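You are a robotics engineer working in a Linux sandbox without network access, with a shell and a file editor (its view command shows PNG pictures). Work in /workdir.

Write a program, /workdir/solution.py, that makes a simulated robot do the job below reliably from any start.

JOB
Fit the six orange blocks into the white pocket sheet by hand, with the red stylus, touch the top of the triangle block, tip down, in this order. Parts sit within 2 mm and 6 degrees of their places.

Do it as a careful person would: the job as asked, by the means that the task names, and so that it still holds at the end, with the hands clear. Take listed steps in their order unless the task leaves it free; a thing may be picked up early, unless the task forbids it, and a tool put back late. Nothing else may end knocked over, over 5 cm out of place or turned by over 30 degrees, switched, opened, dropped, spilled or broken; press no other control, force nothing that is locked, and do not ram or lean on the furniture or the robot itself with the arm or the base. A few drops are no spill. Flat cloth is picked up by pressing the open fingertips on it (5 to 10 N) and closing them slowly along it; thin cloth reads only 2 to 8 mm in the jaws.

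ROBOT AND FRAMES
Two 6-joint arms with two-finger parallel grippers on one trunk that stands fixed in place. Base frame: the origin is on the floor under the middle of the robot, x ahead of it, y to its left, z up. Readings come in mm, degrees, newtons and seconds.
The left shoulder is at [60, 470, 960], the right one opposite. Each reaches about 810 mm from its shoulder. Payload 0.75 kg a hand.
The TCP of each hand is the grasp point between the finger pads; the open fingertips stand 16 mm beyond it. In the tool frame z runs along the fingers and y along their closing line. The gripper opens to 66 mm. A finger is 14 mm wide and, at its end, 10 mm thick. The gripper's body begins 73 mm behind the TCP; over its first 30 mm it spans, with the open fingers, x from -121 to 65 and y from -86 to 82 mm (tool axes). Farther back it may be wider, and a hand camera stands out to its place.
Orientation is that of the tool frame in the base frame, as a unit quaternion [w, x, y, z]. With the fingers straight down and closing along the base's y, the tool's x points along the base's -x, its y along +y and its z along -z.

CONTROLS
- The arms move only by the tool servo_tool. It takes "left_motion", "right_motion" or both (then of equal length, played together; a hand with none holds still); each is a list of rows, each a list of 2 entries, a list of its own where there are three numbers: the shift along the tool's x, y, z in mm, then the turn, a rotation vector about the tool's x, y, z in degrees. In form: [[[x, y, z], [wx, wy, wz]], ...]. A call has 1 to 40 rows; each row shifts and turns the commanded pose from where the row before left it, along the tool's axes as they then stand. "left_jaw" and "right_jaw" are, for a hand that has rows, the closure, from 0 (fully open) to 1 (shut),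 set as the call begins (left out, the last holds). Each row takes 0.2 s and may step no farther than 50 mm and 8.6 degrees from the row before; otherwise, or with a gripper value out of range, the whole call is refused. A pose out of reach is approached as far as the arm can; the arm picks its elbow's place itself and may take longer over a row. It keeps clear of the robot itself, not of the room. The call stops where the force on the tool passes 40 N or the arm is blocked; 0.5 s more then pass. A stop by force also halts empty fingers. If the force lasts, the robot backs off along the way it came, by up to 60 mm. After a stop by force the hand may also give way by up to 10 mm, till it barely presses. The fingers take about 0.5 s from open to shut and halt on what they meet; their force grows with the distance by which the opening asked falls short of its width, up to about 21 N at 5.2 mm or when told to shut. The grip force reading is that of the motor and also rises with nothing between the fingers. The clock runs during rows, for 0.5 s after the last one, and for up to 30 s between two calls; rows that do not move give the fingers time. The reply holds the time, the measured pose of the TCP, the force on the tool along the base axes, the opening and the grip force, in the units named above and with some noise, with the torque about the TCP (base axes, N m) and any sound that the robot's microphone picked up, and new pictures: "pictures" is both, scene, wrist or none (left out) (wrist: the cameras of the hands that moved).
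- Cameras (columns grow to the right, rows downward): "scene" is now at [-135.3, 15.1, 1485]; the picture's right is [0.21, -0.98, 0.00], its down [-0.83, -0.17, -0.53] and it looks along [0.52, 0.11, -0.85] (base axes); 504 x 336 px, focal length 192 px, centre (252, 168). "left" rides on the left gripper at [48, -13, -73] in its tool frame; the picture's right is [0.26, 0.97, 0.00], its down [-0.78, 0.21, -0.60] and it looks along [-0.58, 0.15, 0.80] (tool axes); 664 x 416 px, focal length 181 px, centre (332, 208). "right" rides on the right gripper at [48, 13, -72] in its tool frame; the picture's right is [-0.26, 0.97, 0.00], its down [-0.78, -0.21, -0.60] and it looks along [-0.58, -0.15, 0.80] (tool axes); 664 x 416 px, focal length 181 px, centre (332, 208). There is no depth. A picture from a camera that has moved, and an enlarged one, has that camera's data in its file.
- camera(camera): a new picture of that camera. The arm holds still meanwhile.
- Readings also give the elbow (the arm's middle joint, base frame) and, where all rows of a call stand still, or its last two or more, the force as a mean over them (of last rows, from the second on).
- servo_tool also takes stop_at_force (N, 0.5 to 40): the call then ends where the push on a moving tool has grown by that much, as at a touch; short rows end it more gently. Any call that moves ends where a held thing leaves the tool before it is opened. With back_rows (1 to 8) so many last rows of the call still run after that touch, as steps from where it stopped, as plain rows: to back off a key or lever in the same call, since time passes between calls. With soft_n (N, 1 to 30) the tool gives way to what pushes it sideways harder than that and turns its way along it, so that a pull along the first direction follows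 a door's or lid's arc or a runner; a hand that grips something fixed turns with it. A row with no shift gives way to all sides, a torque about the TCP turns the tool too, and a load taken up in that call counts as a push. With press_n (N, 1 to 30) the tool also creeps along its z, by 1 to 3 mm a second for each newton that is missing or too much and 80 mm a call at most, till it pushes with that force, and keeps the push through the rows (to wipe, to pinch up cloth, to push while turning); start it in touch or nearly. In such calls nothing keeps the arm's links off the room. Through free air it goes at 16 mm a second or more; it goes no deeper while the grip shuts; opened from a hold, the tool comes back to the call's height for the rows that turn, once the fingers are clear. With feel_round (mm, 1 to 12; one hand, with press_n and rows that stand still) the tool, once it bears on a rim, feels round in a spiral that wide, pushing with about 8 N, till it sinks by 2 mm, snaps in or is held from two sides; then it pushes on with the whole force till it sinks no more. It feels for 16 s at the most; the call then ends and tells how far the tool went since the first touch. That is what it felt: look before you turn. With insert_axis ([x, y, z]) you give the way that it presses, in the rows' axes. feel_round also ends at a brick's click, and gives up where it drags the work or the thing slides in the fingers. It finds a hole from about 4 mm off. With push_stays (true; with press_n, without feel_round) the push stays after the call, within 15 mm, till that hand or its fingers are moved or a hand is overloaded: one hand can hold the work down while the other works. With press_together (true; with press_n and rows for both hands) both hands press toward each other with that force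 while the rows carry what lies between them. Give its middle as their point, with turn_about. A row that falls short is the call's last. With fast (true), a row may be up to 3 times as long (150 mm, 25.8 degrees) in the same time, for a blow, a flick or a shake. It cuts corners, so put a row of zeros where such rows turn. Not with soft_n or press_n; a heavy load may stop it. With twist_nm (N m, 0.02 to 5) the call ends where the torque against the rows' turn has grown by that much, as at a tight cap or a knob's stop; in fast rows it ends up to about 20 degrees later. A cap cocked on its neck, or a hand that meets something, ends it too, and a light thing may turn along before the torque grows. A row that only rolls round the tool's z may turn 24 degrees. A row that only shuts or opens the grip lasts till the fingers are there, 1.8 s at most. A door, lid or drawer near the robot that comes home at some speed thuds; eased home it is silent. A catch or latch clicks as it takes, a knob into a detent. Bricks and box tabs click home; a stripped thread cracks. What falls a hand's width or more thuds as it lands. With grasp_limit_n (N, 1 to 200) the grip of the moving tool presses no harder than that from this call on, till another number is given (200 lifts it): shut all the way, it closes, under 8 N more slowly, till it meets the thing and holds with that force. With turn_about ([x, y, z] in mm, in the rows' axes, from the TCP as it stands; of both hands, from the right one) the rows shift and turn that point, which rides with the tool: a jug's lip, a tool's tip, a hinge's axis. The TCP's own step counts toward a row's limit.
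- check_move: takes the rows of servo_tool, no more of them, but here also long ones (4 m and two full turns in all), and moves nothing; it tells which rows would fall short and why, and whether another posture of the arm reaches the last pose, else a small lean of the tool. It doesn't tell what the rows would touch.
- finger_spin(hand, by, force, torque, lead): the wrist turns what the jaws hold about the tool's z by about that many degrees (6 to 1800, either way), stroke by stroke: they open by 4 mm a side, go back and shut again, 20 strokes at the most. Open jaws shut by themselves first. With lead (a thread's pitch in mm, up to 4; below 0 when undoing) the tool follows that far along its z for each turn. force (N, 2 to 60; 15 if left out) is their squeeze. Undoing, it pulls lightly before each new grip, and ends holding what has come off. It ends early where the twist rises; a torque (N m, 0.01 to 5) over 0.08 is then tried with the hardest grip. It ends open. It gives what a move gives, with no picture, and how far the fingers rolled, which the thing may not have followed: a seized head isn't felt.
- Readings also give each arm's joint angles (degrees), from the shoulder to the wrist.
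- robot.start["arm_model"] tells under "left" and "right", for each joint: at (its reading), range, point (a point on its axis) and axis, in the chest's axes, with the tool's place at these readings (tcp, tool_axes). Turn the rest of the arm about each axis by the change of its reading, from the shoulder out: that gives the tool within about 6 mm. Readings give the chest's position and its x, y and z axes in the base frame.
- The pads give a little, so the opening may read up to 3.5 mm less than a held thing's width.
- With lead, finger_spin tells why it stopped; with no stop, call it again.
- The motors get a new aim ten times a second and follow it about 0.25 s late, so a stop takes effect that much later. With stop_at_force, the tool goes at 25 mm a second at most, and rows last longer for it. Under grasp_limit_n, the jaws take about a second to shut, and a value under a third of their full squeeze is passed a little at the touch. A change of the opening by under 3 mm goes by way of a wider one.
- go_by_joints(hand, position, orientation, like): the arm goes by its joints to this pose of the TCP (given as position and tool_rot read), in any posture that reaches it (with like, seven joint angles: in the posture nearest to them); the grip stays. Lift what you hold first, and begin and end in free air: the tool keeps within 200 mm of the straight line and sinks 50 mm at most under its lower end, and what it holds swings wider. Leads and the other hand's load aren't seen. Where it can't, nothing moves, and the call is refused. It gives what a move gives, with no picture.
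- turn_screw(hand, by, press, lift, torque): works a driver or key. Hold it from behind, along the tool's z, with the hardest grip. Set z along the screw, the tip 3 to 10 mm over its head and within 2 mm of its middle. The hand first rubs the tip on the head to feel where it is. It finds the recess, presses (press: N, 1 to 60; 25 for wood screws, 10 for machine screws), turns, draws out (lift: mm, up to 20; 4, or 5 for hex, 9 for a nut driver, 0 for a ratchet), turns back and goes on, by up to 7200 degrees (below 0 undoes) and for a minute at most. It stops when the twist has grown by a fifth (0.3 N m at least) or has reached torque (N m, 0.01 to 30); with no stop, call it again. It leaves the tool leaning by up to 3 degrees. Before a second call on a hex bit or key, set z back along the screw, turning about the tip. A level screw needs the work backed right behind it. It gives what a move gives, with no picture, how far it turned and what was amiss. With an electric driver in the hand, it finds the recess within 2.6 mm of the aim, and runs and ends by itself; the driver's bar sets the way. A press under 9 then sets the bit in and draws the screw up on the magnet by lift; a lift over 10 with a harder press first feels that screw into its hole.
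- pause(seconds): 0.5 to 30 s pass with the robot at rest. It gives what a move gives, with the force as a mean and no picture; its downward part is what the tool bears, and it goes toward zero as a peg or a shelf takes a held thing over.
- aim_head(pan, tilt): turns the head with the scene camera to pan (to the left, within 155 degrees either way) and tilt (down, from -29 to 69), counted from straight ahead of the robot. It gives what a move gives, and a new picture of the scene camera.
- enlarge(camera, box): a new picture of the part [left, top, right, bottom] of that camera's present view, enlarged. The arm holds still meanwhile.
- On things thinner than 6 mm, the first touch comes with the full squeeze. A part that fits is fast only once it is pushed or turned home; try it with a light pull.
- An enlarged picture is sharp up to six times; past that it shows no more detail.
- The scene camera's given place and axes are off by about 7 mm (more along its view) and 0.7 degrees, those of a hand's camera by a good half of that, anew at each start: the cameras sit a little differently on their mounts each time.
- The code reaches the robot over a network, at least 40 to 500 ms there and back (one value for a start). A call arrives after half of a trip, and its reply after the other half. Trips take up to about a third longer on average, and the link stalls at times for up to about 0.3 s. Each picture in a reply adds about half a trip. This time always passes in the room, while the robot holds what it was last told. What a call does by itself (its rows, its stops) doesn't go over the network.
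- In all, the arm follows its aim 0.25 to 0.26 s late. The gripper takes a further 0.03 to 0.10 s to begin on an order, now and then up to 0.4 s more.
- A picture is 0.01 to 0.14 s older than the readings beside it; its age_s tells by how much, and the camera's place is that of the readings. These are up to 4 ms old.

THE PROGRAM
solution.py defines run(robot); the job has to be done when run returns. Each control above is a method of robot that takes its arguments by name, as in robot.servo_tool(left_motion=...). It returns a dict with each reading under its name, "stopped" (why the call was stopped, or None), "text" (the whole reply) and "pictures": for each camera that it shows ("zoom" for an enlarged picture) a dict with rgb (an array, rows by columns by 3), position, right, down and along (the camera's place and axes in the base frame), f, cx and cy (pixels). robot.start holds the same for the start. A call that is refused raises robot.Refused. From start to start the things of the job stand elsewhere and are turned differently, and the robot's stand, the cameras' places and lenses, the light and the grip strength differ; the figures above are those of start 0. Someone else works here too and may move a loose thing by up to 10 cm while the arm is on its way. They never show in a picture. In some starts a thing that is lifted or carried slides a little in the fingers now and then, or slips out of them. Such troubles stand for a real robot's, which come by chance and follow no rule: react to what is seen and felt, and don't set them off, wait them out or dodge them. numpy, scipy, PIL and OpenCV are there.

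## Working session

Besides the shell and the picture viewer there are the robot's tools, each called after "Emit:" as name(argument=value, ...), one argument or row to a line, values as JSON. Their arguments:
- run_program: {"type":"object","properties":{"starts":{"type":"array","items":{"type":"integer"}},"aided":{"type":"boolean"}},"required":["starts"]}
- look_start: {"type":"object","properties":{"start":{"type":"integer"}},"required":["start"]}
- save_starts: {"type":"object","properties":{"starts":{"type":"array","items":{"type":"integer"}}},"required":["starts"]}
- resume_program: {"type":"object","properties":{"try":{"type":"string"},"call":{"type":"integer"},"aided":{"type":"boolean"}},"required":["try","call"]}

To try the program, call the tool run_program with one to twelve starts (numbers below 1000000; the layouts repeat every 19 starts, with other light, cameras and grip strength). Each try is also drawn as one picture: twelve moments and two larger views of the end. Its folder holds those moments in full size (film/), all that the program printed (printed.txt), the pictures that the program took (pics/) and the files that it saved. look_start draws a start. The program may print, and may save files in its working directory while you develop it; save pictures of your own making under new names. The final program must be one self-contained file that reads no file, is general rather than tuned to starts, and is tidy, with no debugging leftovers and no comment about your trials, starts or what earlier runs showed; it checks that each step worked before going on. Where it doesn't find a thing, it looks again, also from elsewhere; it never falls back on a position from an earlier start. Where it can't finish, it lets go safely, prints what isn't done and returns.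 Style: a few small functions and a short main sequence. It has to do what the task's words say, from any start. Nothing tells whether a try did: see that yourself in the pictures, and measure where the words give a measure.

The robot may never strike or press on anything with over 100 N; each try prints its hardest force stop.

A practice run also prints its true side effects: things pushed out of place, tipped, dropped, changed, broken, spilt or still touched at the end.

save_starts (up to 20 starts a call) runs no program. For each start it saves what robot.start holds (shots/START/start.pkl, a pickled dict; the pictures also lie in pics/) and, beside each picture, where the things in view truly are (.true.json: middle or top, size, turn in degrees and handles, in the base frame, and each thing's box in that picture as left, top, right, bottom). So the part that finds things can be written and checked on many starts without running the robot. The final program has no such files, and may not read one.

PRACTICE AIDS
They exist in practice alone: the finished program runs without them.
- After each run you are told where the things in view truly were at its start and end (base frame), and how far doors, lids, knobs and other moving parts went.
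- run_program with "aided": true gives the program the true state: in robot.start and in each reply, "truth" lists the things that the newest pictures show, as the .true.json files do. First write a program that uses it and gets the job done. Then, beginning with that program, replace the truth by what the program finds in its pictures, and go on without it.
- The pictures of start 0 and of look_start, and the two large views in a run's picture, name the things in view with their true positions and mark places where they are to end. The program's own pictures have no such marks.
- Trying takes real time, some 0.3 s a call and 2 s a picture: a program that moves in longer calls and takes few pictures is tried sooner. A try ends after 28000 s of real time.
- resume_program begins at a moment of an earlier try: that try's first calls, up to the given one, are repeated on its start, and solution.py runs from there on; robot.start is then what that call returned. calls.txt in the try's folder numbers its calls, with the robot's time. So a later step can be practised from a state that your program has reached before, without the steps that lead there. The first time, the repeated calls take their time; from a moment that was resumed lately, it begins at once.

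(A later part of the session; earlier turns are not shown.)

```bash
cd /workdir; cat dev/p1_geometry.py dev/p2_vision.py
```

```text
"""Fit six blocks into the pocket sheet, then touch the triangle block with the stylus.

Lengths are in mm and angles in radians. A pose is a 4 x 4 matrix. Things are found by
fitting their outlines to the pictures; the sheet also serves to calibrate each arm.
"""
import itertools
from collections import namedtuple

import cv2
import numpy as np
from numpy.linalg import inv, norm
from scipy.ndimage import gaussian_filter1d, map_coordinates
from scipy.spatial.transform import Rotation

DEG = np.pi / 180


class Trouble(Exception):
    """A step did not work."""


# ---------------------------------------------------------------- geometry

def frame(shift=(0, 0, 0), turn=(0, 0, 0)):
    pose = np.eye(4)
    pose[:3, :3] = cv2.Rodrigues(np.array(turn, float))[0]
    pose[:3, 3] = shift
    return pose


def flat(x, y, z, yaw=0.0):
    return frame((x, y, z), (0, 0, yaw))


def about_y(angle):
    return frame(turn=(0, angle, 0))


def step(six):
    return frame(six[:3], six[3:])


def twist(pose):
    return np.r_[pose[:3, 3], Rotation.from_matrix(pose[:3, :3]).as_rotvec()]


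def carry(pose, points):
    return np.asarray(points, float) @ pose[:3, :3].T + pose[:3, 3]


def raised(pose, height):
    return flat(0, 0, height) @ pose


def heading(pose):
    return np.arctan2(pose[1, 0], pose[0, 0])


def lean(pose):
    return np.arccos(min(1.0, pose[2, 2]))


def upright(pose):
    return pose is not None and lean(pose) < 10 * DEG


def levelled(pose):
    return flat(*pose[:3, 3], heading(pose))


def spread(x, y, z, roll, pitch, yaw):
    """Covariance of a pose, from its deviations in mm and degrees."""
    return np.diag(np.square([x, y, z, roll * DEG, pitch * DEG, yaw * DEG]))


def arc(radius, count, first=0.0, last=None):
    angles = np.linspace(first, last or first + 2 * np.pi, count, endpoint=bool(last))
    return radius * np.c_[np.cos(angles), np.sin(angles)]


def rectangle(width, depth):
    return np.array([[-1, -1], [1, -1], [1, 1], [-1, 1]]) * [width / 2, depth / 2]


def ball(centre, radius):
    return centre + radius * np.vstack([np.eye(3), -np.eye(3)])


def lattice(xs, ys, zs, pitch=14):
    axes = [np.linspace(a, b, int(np.ceil((b - a) / pitch)) + 1) for a, b in (xs, ys, zs)]
    return np.stack(np.meshgrid(*axes), -1).reshape(-1, 3)


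def at_height(outline, z):
    return np.c_[outline, np.full(len(outline), float(z))]


def normals(outline):
    sides = np.roll(outline, -1, 0) - outline
    return sides[:, ::-1] * [1, -1] / norm(sides, axis=1)[:, None]


def grown(outline, by):
    after = normals(outline)
    before = np.roll(after, 1, 0)
    return outline + by * (after + before) / (1 + (after * before).sum(1))[:, None]


def outside(outline, points):
    """How far points lie outside a convex outline (below 0 inside)."""
    out = normals(outline)
    return (points[:, :2] @ out.T - (outline * out).sum(1)).max(1)


def joined(parts):
    return tuple(np.vstack(part) for part in zip(*parts))


def along(starts, ends, pitch):
    """Evenly spaced points on segments, with the segments' directions."""
    lengths = norm(ends - starts, axis=1)
    counts = np.round(lengths / pitch).astype(int)
    index = np.repeat(np.arange(len(counts)), counts)
    share = (np.arange(len(index)) - (np.cumsum(counts) - counts)[index] + 0.5) / counts[index]
    sides = (ends - starts)[index]
    return starts[index] + share[:, None] * sides, sides / lengths[index, None]


def around(ring, pitch):
    return along(ring, np.roll(ring, -1, 0), pitch)


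# ---------------------------------------------------------------- the things

# A block: its outline, its pocket in the sheet, its symmetry, the lines (in degrees) to grip it along
# (those that meet a flat side, and less firm ones between corners), and the sides that it can stand on.
Shape = namedtuple("Shape", "outline pocket folds firm_grips corner_grips sides")
SHAPES = {
    "square": Shape(rectangle(34, 34), flat(-70, -36, 0, -33 * DEG), 4, (0, 90), (), (270,)),
    "diamond": Shape(arc(1, 4) * [25, 15.5], flat(-70, 36, 0, 52 * DEG), 2, (58.2, 121.8), (0,), (58.2,)),
    "trapezoid": Shape(np.array([[-22, -12.5], [22, -12.5], [12, 12.5], [-12, 12.5]]),
                       flat(0, -36, 0, 28 * DEG), 1, (21.8, 90, 158.2), (), (21.8, 90, 270)),
    "semicircle": Shape(arc(22, 17, 0, np.pi) - [0, 9.5],
                        flat(70, 36, 0, -38 * DEG), 1, (90,), (11, 169), (90, 270)),
    "pentagon": Shape(arc(21, 5, np.pi / 2), flat(70, -36, 0, 92 * DEG), 5, range(18, 180, 36), (), (270,)),
    "triangle": Shape(arc(23.5, 3, np.pi / 2), flat(0, 36, 0, 24 * DEG), 3, (30, 90, 150), (), (270,)),
}
BLOCK_HEIGHT, BEVEL = 18.0, 0.6
SHEET, SHEET_WHITE, SHEET_HEIGHT = rectangle(220, 210), rectangle(211.8, 201.8), 12.0
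MARKERS = [rectangle(25.8, 25.8) + corner for corner in rectangle(176, 168)]
POCKET_DEPTH, POCKET_PLAY, CHAMFER = 6.0, 0.5, 1.05
TRAY, TRAY_FLOOR, TRAY_RIM = rectangle(200, 150), 4.0, 9.0
TRAY_SIDES = [rectangle(200, 8) + [0, 71 * side] for side in (-1, 1)]
TRAY_SIDES += [rectangle(8, 150) + [96 * side, 0] for side in (-1, 1)]
# The stylus and its stand both have their origin at the stylus's tip.
STYLUS_WIDTH, STYLUS_LENGTH = 12.5, 100.0
STAND_RADIUS, STAND_FLOOR, TUBE_RADIUS, BORE_RADIUS, TUBE_HEIGHT = 24.0, 8.0, 12.1, 7.5, 37.0
# The stylus as it lies, in a level frame on the ground below its middle.
LYING = frame((-STYLUS_LENGTH / 2, 0, STYLUS_WIDTH / 2), (0, np.pi / 2, 0))
# The case behind the sheet, the knobs on it and the gear beside it: outline and height.
KEEP_OUT = [(rectangle(700, 500) + [-20, 407], 95), (rectangle(700, 400) + [-20, 420], 125),
            (rectangle(700, 400) + [670, 370], 40)]
# The plate that the arms stand on: outline and top, in the base frame.
ROBOT_PLATE, ROBOT_PLATE_TOP = rectangle(358, 1400), 833.0
USUAL_TABLE_HEIGHT = 750.0
# In the tool frame: the middle of the fingertips as they are seen, and of the pads' ends, which grip.
FINGER_TIP, PAD_END = np.array([3.5, 0.0, 16.0]), np.array([0.0, 0.0, 16.0])


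def block_corners(name, sunk=0.0):
    """Corners of the part of a block that stands above the given height."""
    outline = SHAPES[name].outline
    inner = grown(outline, -BEVEL)
    return np.vstack([at_height(inner, sunk), at_height(outline, sunk + BEVEL),
                      at_height(outline, BLOCK_HEIGHT - BEVEL), at_height(inner, BLOCK_HEIGHT)])


def tipped_corners(name, side):
    """Corners of a block that stands on the side facing so many degrees round, its faces along x."""
    stance = frame(turn=(np.pi / 2, 0, 0)) @ flat(0, 0, -BLOCK_HEIGHT / 2, (270 - side) * DEG)
    corners = carry(stance, block_corners(name))
    return corners - [0, 0, corners[:, 2].min()]


def rings(*radii_and_heights):
    return np.vstack([at_height(arc(radius, 24), z) for radius, z in radii_and_heights])


def stylus_corners(standing=False):
    """Corners of the red part of the stylus; in the stand, of the part that shows."""
    radius = STYLUS_WIDTH / 2
    lower = [(radius, TUBE_HEIGHT - 2)] if standing else [(3.2, 6.5), (radius, 17)]
    return rings(*lower, (radius, STYLUS_LENGTH - 1), (radius - 1, STYLUS_LENGTH))


def finger_corners(gap, side):
    """Corners of a wedge-shaped finger, in the tool frame."""
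    corners = [(-1.5, 0, 16), (8.5, 0, 16), (-1.5, 2.2, 16), (8.5, 2.2, 16), (-22, 5, -39), (30, 5, -39),
               (-22, 27, -39), (21, 27, -39), (27, 28, -47), (24, 28, -56),
               (-16, 5, -69), (20, 5, -69), (-16, 30, -69), (16, 30, -69)]
    return np.add(corners, [0, gap / 2, 0]) * [1, side, 1]


# ---------------------------------------------------------------- vision
# A model maps a thing's pose in the camera to points on its edges and the edges' directions.
# Edges run counter-clockwise round what is darker (or, for coloured things, round the colour).

def solid(corners, pitch=2.0):
    def model(seen):
        points = carry(seen, corners)
        hull = cv2.convexHull(np.float32(points[:, :2] / points[:, 2:] * 1000),
                              clockwise=True, returnPoints=False).ravel()
        return around(corners[hull], pitch)
    return model


def sheet_model(seen, pitch=2.5):
    """The markers, the frame, and the near rims of the pockets, which hide their walls."""
    eye = inv(seen)[:3, 3]
    parts = [around(at_height(outline, 0), pitch) for outline in MARKERS + [SHEET_WHITE[::-1]]]
    for shape in SHAPES.values():
        wall = carry(shape.pocket, at_height(grown(shape.outline, POCKET_PLAY), 0))
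        points, ways = around(wall, 1.6 * pitch)
        out = np.cross(ways, [0, 0, 1])
        slope = ((eye - points) * out).sum(1) / eye[2]
        points = points + CHAMFER * np.where(slope[:, None] > 1, out, [0, 0, -1])
        parts.append((points[slope > 0], ways[slope > 0]))
    return joined(parts)


def sheet_sketch(seen):
    """All dark outlines of the sheet, for a rough search."""
    pockets = [carry(shape.pocket, at_height(shape.outline, 0)) for shape in SHAPES.values()]
    parts = [around(ring, 3) for ring in pockets + [at_height(m, 0) for m in MARKERS]]
    parts.append(around(at_height(SHEET_WHITE[::-1], 0), 8))
    return joined(parts)


def tray_model(seen):
    return solid(np.vstack([at_height(TRAY, 0), at_height(TRAY, TRAY_RIM)]), 5)(seen)


def stand_model(seen):
    """The foot and the tube. They are shiny, so either side of an edge may be the darker."""
    foot, ways = solid(rings((STAND_RADIUS, -STAND_FLOOR), (STAND_RADIUS, -0.5)), 4)(seen)
    sight = (inv(seen)[:3, 3] - foot)[:, :2]
    passed = foot[:, :2] + sight * (-(foot[:, :2] * sight).sum(1) / (sight ** 2).sum(1)).clip(0)[:, None]
    shown = norm(passed, axis=1) > TUBE_RADIUS + 1.5
    tube, sides = solid(rings((TUBE_RADIUS, 0), (TUBE_RADIUS, TUBE_HEIGHT)), 3)(seen)
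    steep = abs(sides[:, 2]) > 0.5
    return joined([(foot[shown], ways[shown]), (tube[steep], sides[steep]),
                   around(rings((TUBE_RADIUS, TUBE_HEIGHT - 0.3)), 2),
                   around(rings((BORE_RADIUS, TUBE_HEIGHT)), 2)])


def fingers_model(gap):
    """The outlines of the two fingertips, in a frame between the tips."""
    starts = np.array([[-15.8, 3, -30], [-5, 0, 0], [5, 2.2, 0]]) + [0, gap / 2, 0]
    ends = np.array([[-5, 0, 0], [5, 0, 0], [10, 13, -25]]) + [0, gap / 2, 0]
    mirror = [1, -1, 1]
    edges = along(np.vstack([ends, starts * mirror]), np.vstack([starts, ends * mirror]), 1.2)
    return lambda seen: edges


def matte(colour, brightest):
    """From 0 to -100: how fully each pixel is covered by a coloured thing, lit or in shade."""
    core = cv2.dilate(np.float32(colour > 0.26 * (brightest + 25)), np.ones((3, 3)))
    core = cv2.erode(core, np.ones((7, 7)))
    total, weight = (cv2.GaussianBlur(image, (0, 0), 1.5) for image in (colour.clip(0) * core, core))
    return -100 * np.maximum(core, (colour * (weight + 0.002) / (total + 0.2)).clip(0, 1))


class View:
    """A picture, as three maps: lightness, and the absence of orange and of red."""

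    def __init__(self, picture):
        rgb = picture["rgb"].astype(np.float32)
        grey = rgb.mean(2)
        pale = (np.ptp(rgb, axis=2) < 0.3 * grey) & (grey > 60) & (rgb.max(2) < 250)
        white = np.median(rgb[pale], 0) if pale.sum() > 500 else np.ones(3, np.float32)
        red, green, blue = np.moveaxis(rgb * white.mean() / white, 2, 0)
        self.light = 130 * np.log(grey + 60)
        self.orange = matte(np.minimum(red - blue, 5 * np.minimum(green - blue, red - green)), red)
        self.red = matte(red - green - 2 * (green - blue).clip(0), red)
        self.hidden = np.zeros(grey.shape, np.uint8)
        self.size = np.array(grey.shape[::-1])
        self.lens = np.array([[picture["f"], 0, picture["cx"] - 0.5],
                              [0, picture["f"], picture["cy"] - 0.5], [0, 0, 1]])
        axes = np.c_[picture["right"], picture["down"], picture["along"]]
        self.pose = frame(picture["position"], Rotation.from_matrix(axes).as_rotvec())

    def pixels(self, seen, points):
        rays = carry(seen, points) @ self.lens.T
        return rays[:, :2] / np.maximum(rays[:, 2:], 1.0)

    def pixel_span(self, seen, length):
        return length * self.lens[0, 0] / norm(seen[:3, 3])

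    def on_plane(self, pixels, height):
        rays = np.c_[pixels, np.ones(len(pixels))] @ inv(self.lens).T @ self.pose[:3, :3].T
        eye = self.pose[:3, 3]
        return eye + rays * (height - eye[2]) / np.minimum(rays[:, 2:], -1e-3)

    def hide(self, pose, corners, margin=0.01):
        """Mask what a convex solid in the room covers, and a margin (an angle) round it."""
        hull = cv2.convexHull(np.int32(self.pixels(inv(self.pose) @ pose, corners).clip(-9000, 9000)))
        cv2.fillConvexPoly(self.hidden, hull, 1)
        cv2.polylines(self.hidden, [hull], True, 1, int(2 * margin * self.lens[0, 0] + 1))

    def hide_colour(self, image):
        self.hidden |= cv2.dilate(np.uint8(image < -25), np.ones((7, 7)))

    def shows(self, pixels):
        inside = ((pixels > 3) & (pixels < self.size - 4)).all(1)
        column, row = np.round(pixels).clip(0, self.size - 1).astype(int).T
        return inside & (self.hidden[row, column] == 0)


def scan(view, image, model, guesses, span, cell):
    """Slide each guess about in its own plane; give (contrast, pose) of each, the best first."""
    results = []
    for seen in guesses:
        points, ways = model(seen)
        eye = inv(seen)[:3, 3]
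        out = np.cross(points - eye, ways)
        out *= 1.3 * cell / norm(out, axis=1)[:, None]
        probes = np.vstack([points + out, points - out])
        probes = (eye + (probes - eye) * eye[2] / (eye[2] - probes[:, 2:]))[:, :2] / cell
        low = np.floor(probes.min(0))
        column, row = np.round(probes - low).astype(int).T
        kernel = np.zeros((row.max() + 1, column.max() + 1), np.float32)
        np.add.at(kernel, (row, column), np.repeat([1, -1], len(points)) / len(points))
        cells = int(span / cell)
        grid = np.array([[cell, 0, (low[0] - cells) * cell], [0, cell, (low[1] - cells) * cell], [0, 0, 1]])
        plan = cv2.warpPerspective(image, view.lens @ seen[:3, [0, 1, 3]] @ grid,
                                   (kernel.shape[1] + 2 * cells, kernel.shape[0] + 2 * cells),
                                   flags=cv2.INTER_LINEAR | cv2.WARP_INVERSE_MAP)
        _, score, _, best = cv2.minMaxLoc(cv2.matchTemplate(plan, kernel, cv2.TM_CCORR))
        results.append((score, seen @ flat(*(np.array(best) - cells) * cell, 0)))
    return sorted(results, key=lambda result: -result[0])


def relief(view, width):
    """Lightness relative to the surroundings, between -1 and 1, and 0 where hidden."""
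    clear = np.float32(view.hidden == 0)
    near = cv2.GaussianBlur(view.light * clear, (0, 0), width)
    near /= cv2.GaussianBlur(clear, (0, 0), width) + 1e-3
    return np.tanh((view.light - near) / 25) * clear


def shown_edges(view, model, seen):
    """The model's points that the view shows, their pixels, outward directions, and pixels to the mm."""
    points, ways = model(seen)
    pixels = view.pixels(seen, points)
    across = (view.pixels(seen, points + 0.01 * ways) - pixels)[:, ::-1] * [-100, 100]
    scale, keep = norm(across, axis=1) + 1e-9, view.shows(pixels)
    return points[keep], pixels[keep], (across / scale[:, None])[keep], scale[keep]


def nearest_edges(image, pixels, across, reach, signed=True):
    """The offset of the image's steepest rise (unsigned: or fall) on each line; whether it is an edge."""
    offsets = np.arange(-reach - 2, reach + 2.01, 0.5)
    lines = pixels[:, None] + offsets[:, None] * across[:, None]
    values = map_coordinates(image, [lines[..., 1], lines[..., 0]], order=1, mode="nearest")
    rise = 2 * gaussian_filter1d(values, 1.8, axis=1, order=1, mode="nearest")
    rise = rise if signed else 2 * abs(rise)
    peak = rise[:, 4:-4].argmax(1) + 4
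    before, top, after = (rise[np.arange(len(peak)), peak + k] for k in (-1, 0, 1))
    offset = offsets[peak] + 0.25 * (before - after) / np.minimum(before - 2 * top + after, -1e-6)
    return offset, (top >= before) & (top >= after) & (top > 6)


# A fit: the share of the model's edges that were met, its pose in the camera, and the covariance.
Fit = namedtuple("Fit", "share seen cov")


def best_of(fits):
    return max(fits, key=lambda result: result.share)


def fit(view, image, model, expected, cov, start=None, reach=5.0, signed=True):
    """Move a pose, expected with the given covariance, till the model meets the image's edges."""
    seen = expected if start is None else start
    prior = inv(cov)
    for radius in np.geomspace(max(reach, 2.0), 2.0, 5):
        points, pixels, across, scale = shown_edges(view, model, seen)
        if len(points) < 15:
            return Fit(0.0, expected, cov)
        offset, found = nearest_edges(image, pixels, across, radius, signed)
        goal, weight = (pixels * across).sum(1) + offset, np.minimum(scale / 1.5, 1)
        for _ in range(3):
            miss = (view.pixels(seen, points) * across).sum(1) - goal
            x, y, z = carry(seen, points).T
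            pull = np.c_[across, -(across[:, 0] * x + across[:, 1] * y) / z] @ seen[:3, :3]
            pull *= view.lens[0, 0] / z[:, None]
            slopes = np.c_[pull, np.cross(points, pull)]
            weighted = slopes.T * found * weight / (1 + (3 * miss / radius) ** 2) ** 2
            information = weighted @ slopes + prior
            change = weighted @ miss + prior @ twist(inv(expected) @ seen)
            seen = seen @ step(-np.linalg.solve(information, change))
    return Fit(np.average(found & (abs(miss) < 0.9), weights=weight), seen, inv(information))


def fit_solid(view, image, corners, starts, reaches):
    """The best fit of a coloured solid. It keeps its lean, unless another fits clearly better."""
    model = solid(corners)
    steady, tilted = (best_of(fit(view, image, model, start, spread(4, 4, 2, tilt, tilt, 8), reach=reach)
                              for start in starts for reach in reaches) for tilt in (0.3, 6))
    return tilted if tilted.share > steady.share + 0.1 else steady


def blobs(view, image, height):
    """Middles and radii of the coloured patches, on a plane at the given height."""
    count, labels = cv2.connectedComponents(np.uint8(image < -35))
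    for label in range(1, count):
        pixels = np.argwhere(labels == label)[:, ::-1]
        if len(pixels) >= 6:
            points = view.on_plane(pixels, height)
            middle = (points.min(0) + points.max(0)) / 2
            yield middle, norm(points - middle, axis=1).max()


def match(view, image, corners, guesses, span):
    """The best fit of a coloured solid near the guessed poses: its share and its pose in the room."""
    seen = [inv(view.pose) @ guess for guess in guesses]
    starts = [start for _, start in scan(view, image, solid(corners), seen, span, 1.2)[:3]]
    best = fit_solid(view, image, corners, starts, [view.pixel_span(seen[0], 3)])
    return best.share, view.pose @ best.seen


def search(view, image, model, pose, span, signed=True):
    """Like match, for a round thing that may be seen from the side."""
    shifts = lattice((-span, span), (-span, span), (0, 0), 4)
    starts = [inv(view.pose) @ frame(shift) @ pose for shift in shifts]
    tilt = 0.5 if upright(pose) else 4
    best = best_of(fit(view, image, model, start, spread(4, 4, 2, tilt, tilt, 0.01),
                       reach=view.pixel_span(start, 2), signed=signed) for start in starts)
    return best.share, view.pose @ best.seen


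def enlarged(robot, camera, pose, points):
    """A picture enlarged round the given points, for a camera with this pose."""
    whole = robot.start["pictures"][camera]
    size = np.array(whole["rgb"].shape[1::-1])
    seen = carry(inv(pose), points)
    pixels = seen[:, :2] / np.maximum(seen[:, 2:], 5) * whole["f"] + [whole["cx"], whole["cy"]]
    low, high = pixels.min(0).clip(0, size), pixels.max(0).clip(0, size)
    half = size / 2 * np.clip(((high - low) / size).max(), 1 / 6, 1)
    centre = np.clip((low + high) / 2, half, size - half)
    box = np.round(np.r_[centre - half, centre + half]).astype(int).tolist()
    return robot.enlarge(camera=camera, box=box)["pictures"]["zoom"]
```

```bash
cd /workdir; cat dev/p3_arm.py dev/p4_survey.py
```

```text
# ---------------------------------------------------------------- the arms
# Joints: shoulder turn, upper arm's lean, elbow's bend, forearm roll, wrist bend, wrist roll.

UPPER_ARM, FOREARM, HAND = 305.9, 300.0, 199.7
LOWEST_JOINTS = np.array([-120, -60, 17, -120, 10, -165]) * DEG
HIGHEST_JOINTS = np.array([120, 80, 160, 120, 104, 165]) * DEG
FULL_GAP = 66.0
# Deviations of the errors in an arm's readings: joints, shoulder, and the camera's mount.
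ERRORS_AT_FIRST = np.r_[np.array([2, 1.5, 1.5, 4, 3, 4]) * DEG, [12] * 3, [4] * 3, [0.4 * DEG] * 3]
ERRORS_PER_MOVE = np.r_[[0.2 * DEG] * 6, [1.2] * 3, [0] * 6]


def tool_pose(joints):
    """The tool's pose from the shoulder."""
    turn, upper, elbow, roll, bend, spin = joints
    return (flat(0, 0, 0, turn) @ about_y(upper) @ frame((0, 0, UPPER_ARM), (0, elbow, 0))
            @ flat(0, 0, FOREARM, roll) @ about_y(bend) @ flat(0, 0, HAND, spin))


def joints_for(poses):
    """The joints for poses from the shoulder; out of reach, the nearest with a bent elbow."""
    x, y, z = (poses[..., :3, 3] - HAND * poses[..., :3, 2]).T
    cosine = (x * x + y * y + z * z - UPPER_ARM ** 2 - FOREARM ** 2) / (2 * UPPER_ARM * FOREARM)
    turn, elbow = np.arctan2(y, x), np.arccos(np.clip(cosine, -1, np.cos(12 * DEG)))
    upper = (np.arctan2(np.hypot(x, y), z)
             - np.arctan2(FOREARM * np.sin(elbow), UPPER_ARM + FOREARM * np.cos(elbow)))
    forearm = Rotation.from_euler("ZY", np.transpose([turn, upper + elbow]))
    rest = (forearm.inv().as_matrix() @ poses[..., :3, :3]).T
    return np.transpose([turn, upper, elbow, np.arctan2(rest[2, 1], rest[2, 0]),
                         np.arccos(rest[2, 2].clip(-1, 1)), np.arctan2(rest[1, 2], -rest[0, 2])])


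def between(first, last, share):
    """Joints on the straight way between two postures; the wrist roll keeps inside its range."""
    start, end = tool_pose(first), tool_pose(last)
    axis = start[:3, 2] + share * (end[:3, 2] - start[:3, 2])
    pose = frame(start[:3, 3] + share * (end[:3, 3] - start[:3, 3]))
    pose[:3, 2] = axis / norm(axis)
    return np.r_[joints_for(pose)[:5], first[5] + share * (last[5] - first[5])]


def route(first, last, pace):
    """Joints for the rows between two postures, each row at most so many mm and 6 degrees."""
    poses = [tool_pose(between(first, last, share)) for share in np.linspace(0, 1, 11)]
    steps = np.array([twist(inv(a) @ b) for a, b in zip(poses, poses[1:])])
    count = 10 * max(norm(steps[:, :3], axis=1).max() / pace, norm(steps[:, 3:], axis=1).max() / (6 * DEG))
    return [between(first, last, share) for share in np.linspace(0, 1, int(count) + 2)[1:]]


def lead(joints, sense):
    """How far the motors must aim beyond these joints, turning in the given senses (-1 to 1)."""
    reach = UPPER_ARM * np.sin(joints[1]) + FOREARM * np.sin(joints[1] + joints[2])
    sag = np.array([0, 0.33 - 0.0034 * reach, -0.42, 0, 0, 0])
    friction = np.array([0.25, 0.0017 * reach, 0.5, 0.17, 0.17, 0.27])
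    return (sag + friction * sense) * DEG


def rows_between(first, last):
    """Rows of servo_tool from one aim to another, split where one would be too long."""
    six = twist(inv(tool_pose(first)) @ tool_pose(last))
    if norm(six[:3]) < 45 and norm(six[3:]) < 8 * DEG:
        return [[six[:3].tolist(), (six[3:] / DEG).tolist()]]
    return rows_between(first, (first + last) / 2) + rows_between((first + last) / 2, last)


def pointing(tilt):
    """A tool that points down, tilted toward +x; its camera is on the -x side."""
    return about_y(np.pi - tilt)


class Arm:
    """An arm with its camera. The errors of its readings are tracked by a Kalman filter."""

    def __init__(self, robot, side):
        self.robot, self.side = robot, side
        start = robot.start
        self.shoulder = np.add(start["chest position"], start["arm_model"][side]["point"][1])
        self.errors = np.zeros(15)
        self.cov = np.diag(ERRORS_AT_FIRST ** 2)
        self.note(start)
        self.mount = inv(frame(self.shoulder) @ tool_pose(self.joints)) @ View(start["pictures"][side]).pose
        self.wanted = self.aim = self.sense = self.bias = self.origin = None
        self.hold(None)

    def note(self, reply):
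        turn = Rotation.from_quat(np.roll(reply[self.side + "_tool_rot"], -1)).as_rotvec()
        self.joints = joints_for(frame(reply[self.side + "_position"] - self.shoulder, turn))
        self.gap, self.angles = reply[self.side + "_finger_gap"], list(reply[self.side + "_joint angles"])

    def tool(self, joints=None, errors=None):
        joints = self.joints if joints is None else joints
        errors = self.errors if errors is None else errors
        return frame(self.shoulder + errors[6:9]) @ tool_pose(joints + errors[:6])

    def eye(self, errors=None):
        """The camera's pose in the tool frame."""
        return self.mount @ step((self.errors if errors is None else errors)[9:])

    def hold(self, pose, corners=None):
        """Note the pose in the tool frame of what the fingers hold, or that they hold nothing."""
        self.in_view = None if pose is None else inv(self.eye()) @ pose
        self.load = np.zeros((0, 3)) if pose is None else carry(pose, corners)

    def held(self):
        return self.eye() @ self.in_view

    def posture(self, poses):
        return joints_for(frame(-self.shoulder - self.errors[6:9]) @ poses) - self.errors[:6]

    def reaches(self, poses, slack=0.0):
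        joints = self.posture(poses)
        return ((joints > LOWEST_JOINTS - slack) & (joints < HIGHEST_JOINTS + slack)).all(-1)

    def anchor(self):
        """Make the commanded pose known: the rows that follow only say how it changes."""
        pose = frame(self.shoulder) @ tool_pose(self.joints + lead(self.joints, 0))
        self.wanted, self.aim = self.joints, self.joints + lead(self.joints, 0)
        self.sense, self.bias = np.zeros(6), np.zeros(6)
        self.note(self.robot.go_by_joints(
            hand=self.side, position=pose[:3, 3].tolist(), like=self.angles,
            orientation=np.roll(Rotation.from_matrix(pose[:3, :3]).as_quat(), 1).tolist()))

    def follow(self, way, **options):
        """Lead the joints through a series of postures, making up for their sag and friction."""
        rows, before = [], self.joints
        for joints in way:
            self.sense = (self.sense + (joints - self.wanted) / (0.02 * DEG)).clip(-1, 1)
            aim = joints + lead(joints, self.sense) + self.bias
            rows += rows_between(self.aim, aim)
            self.wanted, self.aim = joints, aim
        for first in range(0, len(rows), 40):
            reply = self.robot.servo_tool(**{self.side + "_motion": rows[first:first + 40]}, **options)
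            self.note(reply)
            if reply["stopped"]:
                break
        moved = min(1.0, abs(self.joints - before).max() / (20 * DEG))
        self.bias *= 1 - moved
        self.cov += (0.05 + moved) * np.diag(ERRORS_PER_MOVE ** 2)
        if reply["stopped"] or abs(self.wanted - self.joints).max() > 5 * DEG:
            log("LAG", (self.wanted - self.joints) / DEG, self.joints / DEG)  #D
            self.anchor()
            raise Trouble(f"the {self.side} arm fell short: {reply['stopped'] or 'out of reach'}")

    def move(self, goal, pace=30.0):
        """Go straight to a pose, by so many mm a row."""
        self.follow(route(self.wanted, self.posture(goal), pace))

    def approach(self, goal):
        """Come down to a pose with each joint turning as it will on the way further down.
        Friction then holds the joints back alike each time, so the rest can be learnt."""
        above, there = self.posture(raised(goal, 5)), self.posture(goal)
        back = above - 0.4 * DEG * np.where(there < above - 0.02 * DEG, -1, 1)
        way = [*route(self.wanted, (back + above) / 2, 20), back, above, *route(above, there, 2.5)]
        self.follow([*way, there, there])
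        self.bias = (self.bias + 0.7 * (there - self.joints)).clip(-1.5 * DEG, 1.5 * DEG)

    def miss(self, goal):
        """How far the fingertips are from their place: sideways (with the turn), and in height."""
        tips = PAD_END + at_height(rectangle(30, 30), 0)
        off = carry(self.tool(), tips) - carry(goal, tips)
        return norm(off[:, :2], axis=1).max(), abs(off[:, 2].mean())

    def settle(self, goal, within):
        """Approach a pose a few times, till the fingertips rest within so many mm of their place."""
        if not self.reaches(goal, 2 * DEG):
            raise Trouble(f"the {self.side} arm does not reach there")
        for extra in (0, 0, 0.2, 0.4, 0.6):
            self.approach(goal)
            sideways, height = self.miss(goal)
            log("   settle %.2f %.2f" % (sideways, height), (self.posture(goal) - self.joints) / DEG)  #D
            if sideways < within + extra and height < within + extra + 0.5:
                return
        if max(sideways, height) > within + 5:
            self.anchor()
            raise Trouble(f"the {self.side} arm does not get to its place")

    def sink(self, goal):
        """Go slowly to a pose just below, and come to rest."""
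        there = self.posture(goal)
        self.follow([*route(self.wanted, there, 3.5), there, there])

    def grip(self, gap):
        self.sense[:3] *= 0.4
        self.follow([self.wanted] * 4, **{self.side + "_jaw": float(np.clip(1 - gap / FULL_GAP, 0, 1))})

    def look(self, points=None):
        """A picture from the hand, enlarged round the given points, with the fingers masked."""
        if points is None:
            picture = self.robot.camera(camera=self.side)["pictures"][self.side]
        else:
            picture = enlarged(self.robot, self.side, self.tool() @ self.eye(), points)
        view = View(picture)
        self.joints = joints_for(frame(-self.shoulder) @ view.pose @ inv(self.mount))
        view.pose = self.tool() @ self.eye()
        for side in (-1, 1):
            view.hide(self.tool(), finger_corners(self.gap, side), 1 * DEG)
        return view

    def calibrate(self, view, model, seen_with, starts, enough):
        """Fit a thing whose pose in the camera depends on the errors, and learn them from it."""
        expected = seen_with(self.errors)
        slopes = np.transpose([twist(inv(expected) @ seen_with(self.errors + 1e-4 * unit)) * 1e4
                               for unit in np.eye(15)])
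        cov = slopes @ self.cov @ slopes.T + spread(0.02, 0.02, 0.02, 0.01, 0.01, 0.01)
        fits = [fit(view, view.light, model, expected, cov, start, 7) for start in starts]
        result = best_of(fits)
        before = self.tool()  #D
        if result.share >= enough:
            gain = self.cov @ slopes.T @ inv(cov)
            self.errors += gain @ twist(inv(expected) @ result.seen)
            self.cov -= gain @ (cov - result.cov) @ gain.T
        log("  calib %s share %.2f" % (self.side, result.share), np.array([r.share for r in fits]), self.tool()[:3, 3] - before[:3, 3], twist(self.tool() @ inv(before))[3:] / DEG)  #D
        draw(view, model, result.seen, "cal")  #D
        return result.share >= enough


# ---------------------------------------------------------------- the room

def close_views(camera, spots):
    """Pair each spot with an enlarged picture that shows it."""
    views = []
    for middle, radius in spots:
        points = ball(middle, radius + 12)
        shown = [view for view in views if view.shows(view.pixels(inv(view.pose), points)).all()]
        if not shown:
            nearby = [ball(other, size + 15) for other, size in spots if norm(other - middle) < 150]
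            views.append(camera.look(np.vstack(nearby)))
        yield (shown or views[-1:])[0], middle, radius


class Room:
    """Where things are, as the head camera sees them, and how far the job has got."""

    def __init__(self, robot, arms):
        self.robot, self.arms = robot, arms
        self.sheet = self.case = self.tray = self.stand = self.stylus = None
        self.head, self.mount = np.eye(4), np.eye(4)
        self.loose, self.tipped, self.seated, self.strays = {}, {}, set(), []
        self.touched, self.attempts = False, []

    @property
    def table(self):
        return self.sheet[2, 3] - SHEET_HEIGHT

    def support(self, point):
        """The height of what a thing would lie on at this point."""
        for pose, outline, height in ((self.sheet, SHEET, SHEET_HEIGHT), (self.tray, TRAY, TRAY_FLOOR)):
            if pose is not None and outside(outline, carry(inv(pose), [point]))[0] < 0:
                return self.table + height
        return self.table

    def pocket(self, name):
        """The pose of a block that sits in its pocket."""
        return raised(self.sheet @ SHAPES[name].pocket, -POCKET_DEPTH)

    def blocks(self):
        return {**self.loose, **{name: self.pocket(name) for name in self.seated}}

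    def corners(self, name):
        return stylus_corners() if name == "stylus" else self.tipped.get(name, block_corners(name))

    def missing(self):
        return [name for name in SHAPES if name not in self.blocks()]

    def vacant(self, point):
        return all(norm((point - pose[:3, 3])[:2]) > 18 for pose in self.blocks().values())

    def all_seen(self):
        return not self.missing() and self.stylus is not None

    def undone(self):
        """The steps of the job that are left."""
        steps = [f"fit the {name} block" for name in SHAPES if name not in self.seated]
        steps += [] if self.touched else ["touch the triangle block"]
        return steps + ([] if upright(self.stylus) else ["put the stylus into its stand"])

    def within_reach(self, point):
        """Whether this point is near an arm, on the open part of the table."""
        return (point[0] > 100 and min(norm((point - arm.shoulder)[:2]) for arm in self.arms) < 800
                and all(outside(outline, carry(inv(self.case), [point]))[0] > -5 for outline, _ in KEEP_OUT))

    def overview(self, pan, tilt):
        view = View(self.robot.aim_head(pan=pan, tilt=tilt)["pictures"]["scene"])
        self.head, view.pose = view.pose, view.pose @ self.mount
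        return view

    def look(self, points):
        """A picture from the head, enlarged round the given points."""
        view = View(enlarged(self.robot, "scene", self.head @ self.mount, points))
        view.pose = view.pose @ self.mount
        return view

    def sheet_guesses(self, whole):
        if self.sheet is not None:
            yield self.sheet
        height = USUAL_TABLE_HEIGHT + SHEET_HEIGHT if self.sheet is None else self.sheet[2, 3]
        guesses = [inv(whole.pose) @ flat(420, 0, height, yaw * DEG) for yaw in range(0, 360, 6)]
        for _, seen in scan(whole, relief(whole, 4), sheet_sketch, guesses, 450, 3.5)[:4]:
            yield whole.pose @ seen

    def sheet_views(self):
        """A whole and an enlarged picture that show the sheet, and its pose in the camera."""
        for pan, tilt in ((0, 55), (20, 50), (-20, 60)):
            whole = self.overview(pan, tilt)
            for guess in self.sheet_guesses(whole):
                view = self.look(carry(guess, at_height(grown(SHEET, 25), 0)))
                view.hide_colour(view.orange)
                guesses = [inv(view.pose) @ guess @ flat(0, 0, 0, yaw * DEG) for yaw in range(-4, 5, 2)]
                start = scan(view, relief(view, 12), sheet_sketch, guesses, 20, 1.5)[0][1]
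                cov = spread(30, 30, 30, 3, 3, 5) if self.sheet is None else spread(9, 9, 0.01, 0.01, 0.01, 5)
                result = fit(view, view.light, sheet_model, start, cov, reach=6)
                log("sheet share %.2f" % result.share)  #D
                view.hidden[:] = 0
                if result.share > 0.6:
                    return whole, view, result.seen
        raise Trouble("the pocket sheet is not in view")

    def find_sheet(self):
        """Find the sheet and the blocks in it. That it lies level corrects the camera's axes."""
        whole, view, seen = self.sheet_views()
        if self.sheet is None:
            error = np.cross((view.pose @ seen)[:3, 2], [0, 0, 1])
            self.mount = frame(turn=view.pose[:3, :3].T @ error)
            view.pose, whole.pose = view.pose @ self.mount, whole.pose @ self.mount
            self.case = levelled(view.pose @ seen)
        self.sheet = levelled(view.pose @ seen)
        self.seated = {name for name in SHAPES if self.sits(view, name)}
        return whole

    def sits(self, view, name):
        """Whether this block has the outline that it has when it sits flat in its pocket."""
        seen = inv(view.pose) @ self.pocket(name)
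        model = solid(block_corners(name, POCKET_DEPTH - CHAMFER - POCKET_PLAY))
        _, pixels, across, _ = shown_edges(view, model, seen)
        scale = view.lens[0, 0] / seen[2, 3]
        offset, found = nearest_edges(view.orange, pixels, across, np.ceil(4 * scale))
        if found.sum() < max(15, 0.65 * len(found)):
            return False
        dent, bulge = np.percentile(offset[found] / scale, [10, 96])
        log("  sits? %s found %.2f dent %.2f bulge %.2f" % (name, found.mean(), dent, bulge))  #D
        return dent > -1.8 and bulge < 1.3

    def find_tray(self, whole):
        guesses = [inv(whole.pose) @ flat(420, 0, self.table, yaw * DEG) for yaw in range(0, 180, 4)]
        contrast, seen = scan(whole, relief(whole, 4), tray_model, guesses, 400, 3.5)[0]
        result = fit(whole, whole.light, tray_model, seen, spread(9, 9, 0.01, 0.01, 0.01, 5), reach=2)
        self.tray = whole.pose @ result.seen if contrast > 0.95 else None
        log("  tray %.2f" % contrast, (whole.pose @ result.seen)[:3, 3])  #D

    def hide_blocks(self, view):
        for name, pose in self.blocks().items():
            view.hide(pose, self.corners(name), 5 / norm((pose - view.pose)[:3, 3]))

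    def unknown_orange(self, view):
        """Middles and radii of the orange patches in reach that may be missing blocks."""
        self.hide_blocks(view)
        patches = blobs(view, cv2.blur(view.orange * (view.hidden == 0), (3, 3)), self.table + 12)
        return [(middle, radius) for middle, radius in patches
                if self.missing() and 8 < radius < 130 and self.within_reach(middle) and self.vacant(middle)]

    def match_block(self, view, middle, radius, name):
        """The share and pose of a block at this spot, and its corners if it has fallen on a side."""
        self.hide_blocks(view)
        guesses = [flat(*middle[:2], self.support(middle), yaw * DEG) for yaw in range(0, 360, 8)]
        span, distinct = max(8, radius - 12), -(-len(guesses) // SHAPES[name].folds)
        best = *match(view, view.orange, block_corners(name), guesses[:distinct], span), None
        if best[0] < 0.9 and any(attempt.name == name for attempt in self.attempts):
            for corners in (tipped_corners(name, side) for side in SHAPES[name].sides):
                share, pose = match(view, view.orange, corners, guesses, span)
                best = max(best, (share - 0.1, pose, corners), key=lambda found: found[0])
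        return best

    def find_blocks(self, camera, whole):
        """Look for the missing blocks; a second round tells apart those that lie close together."""
        for _ in range(2):
            matches = [(*self.match_block(*spot, name), name)
                       for spot in close_views(camera, self.unknown_orange(whole)) for name in self.missing()]
            for share, pose, tipped, name in sorted(matches, key=lambda found: -found[0]):
                if share > 0.55 and name in self.missing() and self.vacant(pose[:3, 3]):
                    self.loose[name] = levelled(pose)
                    if tipped is not None:
                        self.tipped[name] = tipped
                    log("  %s %.2f" % (name, share), pose[:3, 3], "yaw %.1f lean %.1f" % (heading(pose) / DEG, lean(pose) / DEG), "TIPPED" * (tipped is not None), "next", max([m[0] for m in matches if m[3] != name and norm((m[1] - pose)[:2, 3]) < 18], default=0).__round__(2))  #D

    def match_lying(self, view, middle, radius):
        """The share and pose of a stylus that lies on this line of sight, either way round."""
        low = view.on_plane(view.pixels(inv(view.pose), [middle]), self.table + 10)[0]
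        guesses = [flat(*low[:2], self.support(low), yaw * DEG) for yaw in range(0, 360, 6)]
        _, base = match(view, view.red, carry(LYING, stylus_corners()), guesses, radius)
        ground, found = Ground(self, tallest=35), []
        for pose in (base @ LYING, base @ flat(0, 0, 0, np.pi) @ LYING):
            for span in (8, 4):
                share, pose = search(view, view.red, solid(stylus_corners()), ground.resting(pose), span)
            log("  lying %.2f" % share, pose[:3, 3], pose[:3, 2])  #D
            found.append((share, ground.resting(pose)))
        return max(found, key=lambda result: result[0])

    def find_stylus(self, camera, whole):
        """Look for the stylus where its stand was seen, and at all that is red."""
        spots = [] if self.stand is None else [(raised(self.stand, 67)[:3, 3], 45)]
        spots += [(middle, max(radius, 45)) for middle, radius in blobs(whole, whole.red, self.table + 75)
                  if self.within_reach(middle) and radius > 12]
        best = 0.45
        for view, middle, radius in close_views(camera, spots):
            guess = flat(*middle[:2], self.table + STAND_FLOOR)
            found = [match(view, view.red, stylus_corners(True), [guess], radius)]
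            if found[0][0] < 0.85 and self.stand is not None:
                found.append(self.match_lying(view, middle, radius))
            share, pose = max(found, key=lambda result: result[0])
            log("  stylus %.2f" % share, pose[:3, 3], pose[:3, 2])  #D
            draw(view, solid(stylus_corners(upright(pose))), inv(view.pose) @ pose, "sty")  #D
            if share > best and self.within_reach(carry(pose, [0, 0, STYLUS_LENGTH / 2])):
                best, self.stylus = share, pose
            if best > 0.7 and upright(self.stylus):
                break
        if upright(self.stylus):
            self.stand = self.stylus = levelled(self.stylus)

    def find_things(self, camera, whole):
        self.find_blocks(camera, whole)
        if self.stylus is None:
            self.find_stylus(camera, whole)

    def survey(self):
        """Find everything anew with the head camera."""
        whole = self.find_sheet()
        self.touched &= len(self.seated) == len(SHAPES)
        self.loose, self.tipped, self.stylus = {}, {}, None
        self.find_tray(whole)
        self.find_things(self, whole)
        self.strays = self.unknown_orange(whole)
        if self.strays: log("  strays", self.strays)  #D
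        log("survey: sheet", self.sheet[:3, 3], "%.2f" % (heading(self.sheet) / DEG), "seated", sorted(self.seated), "loose", sorted(self.loose))  #D
```

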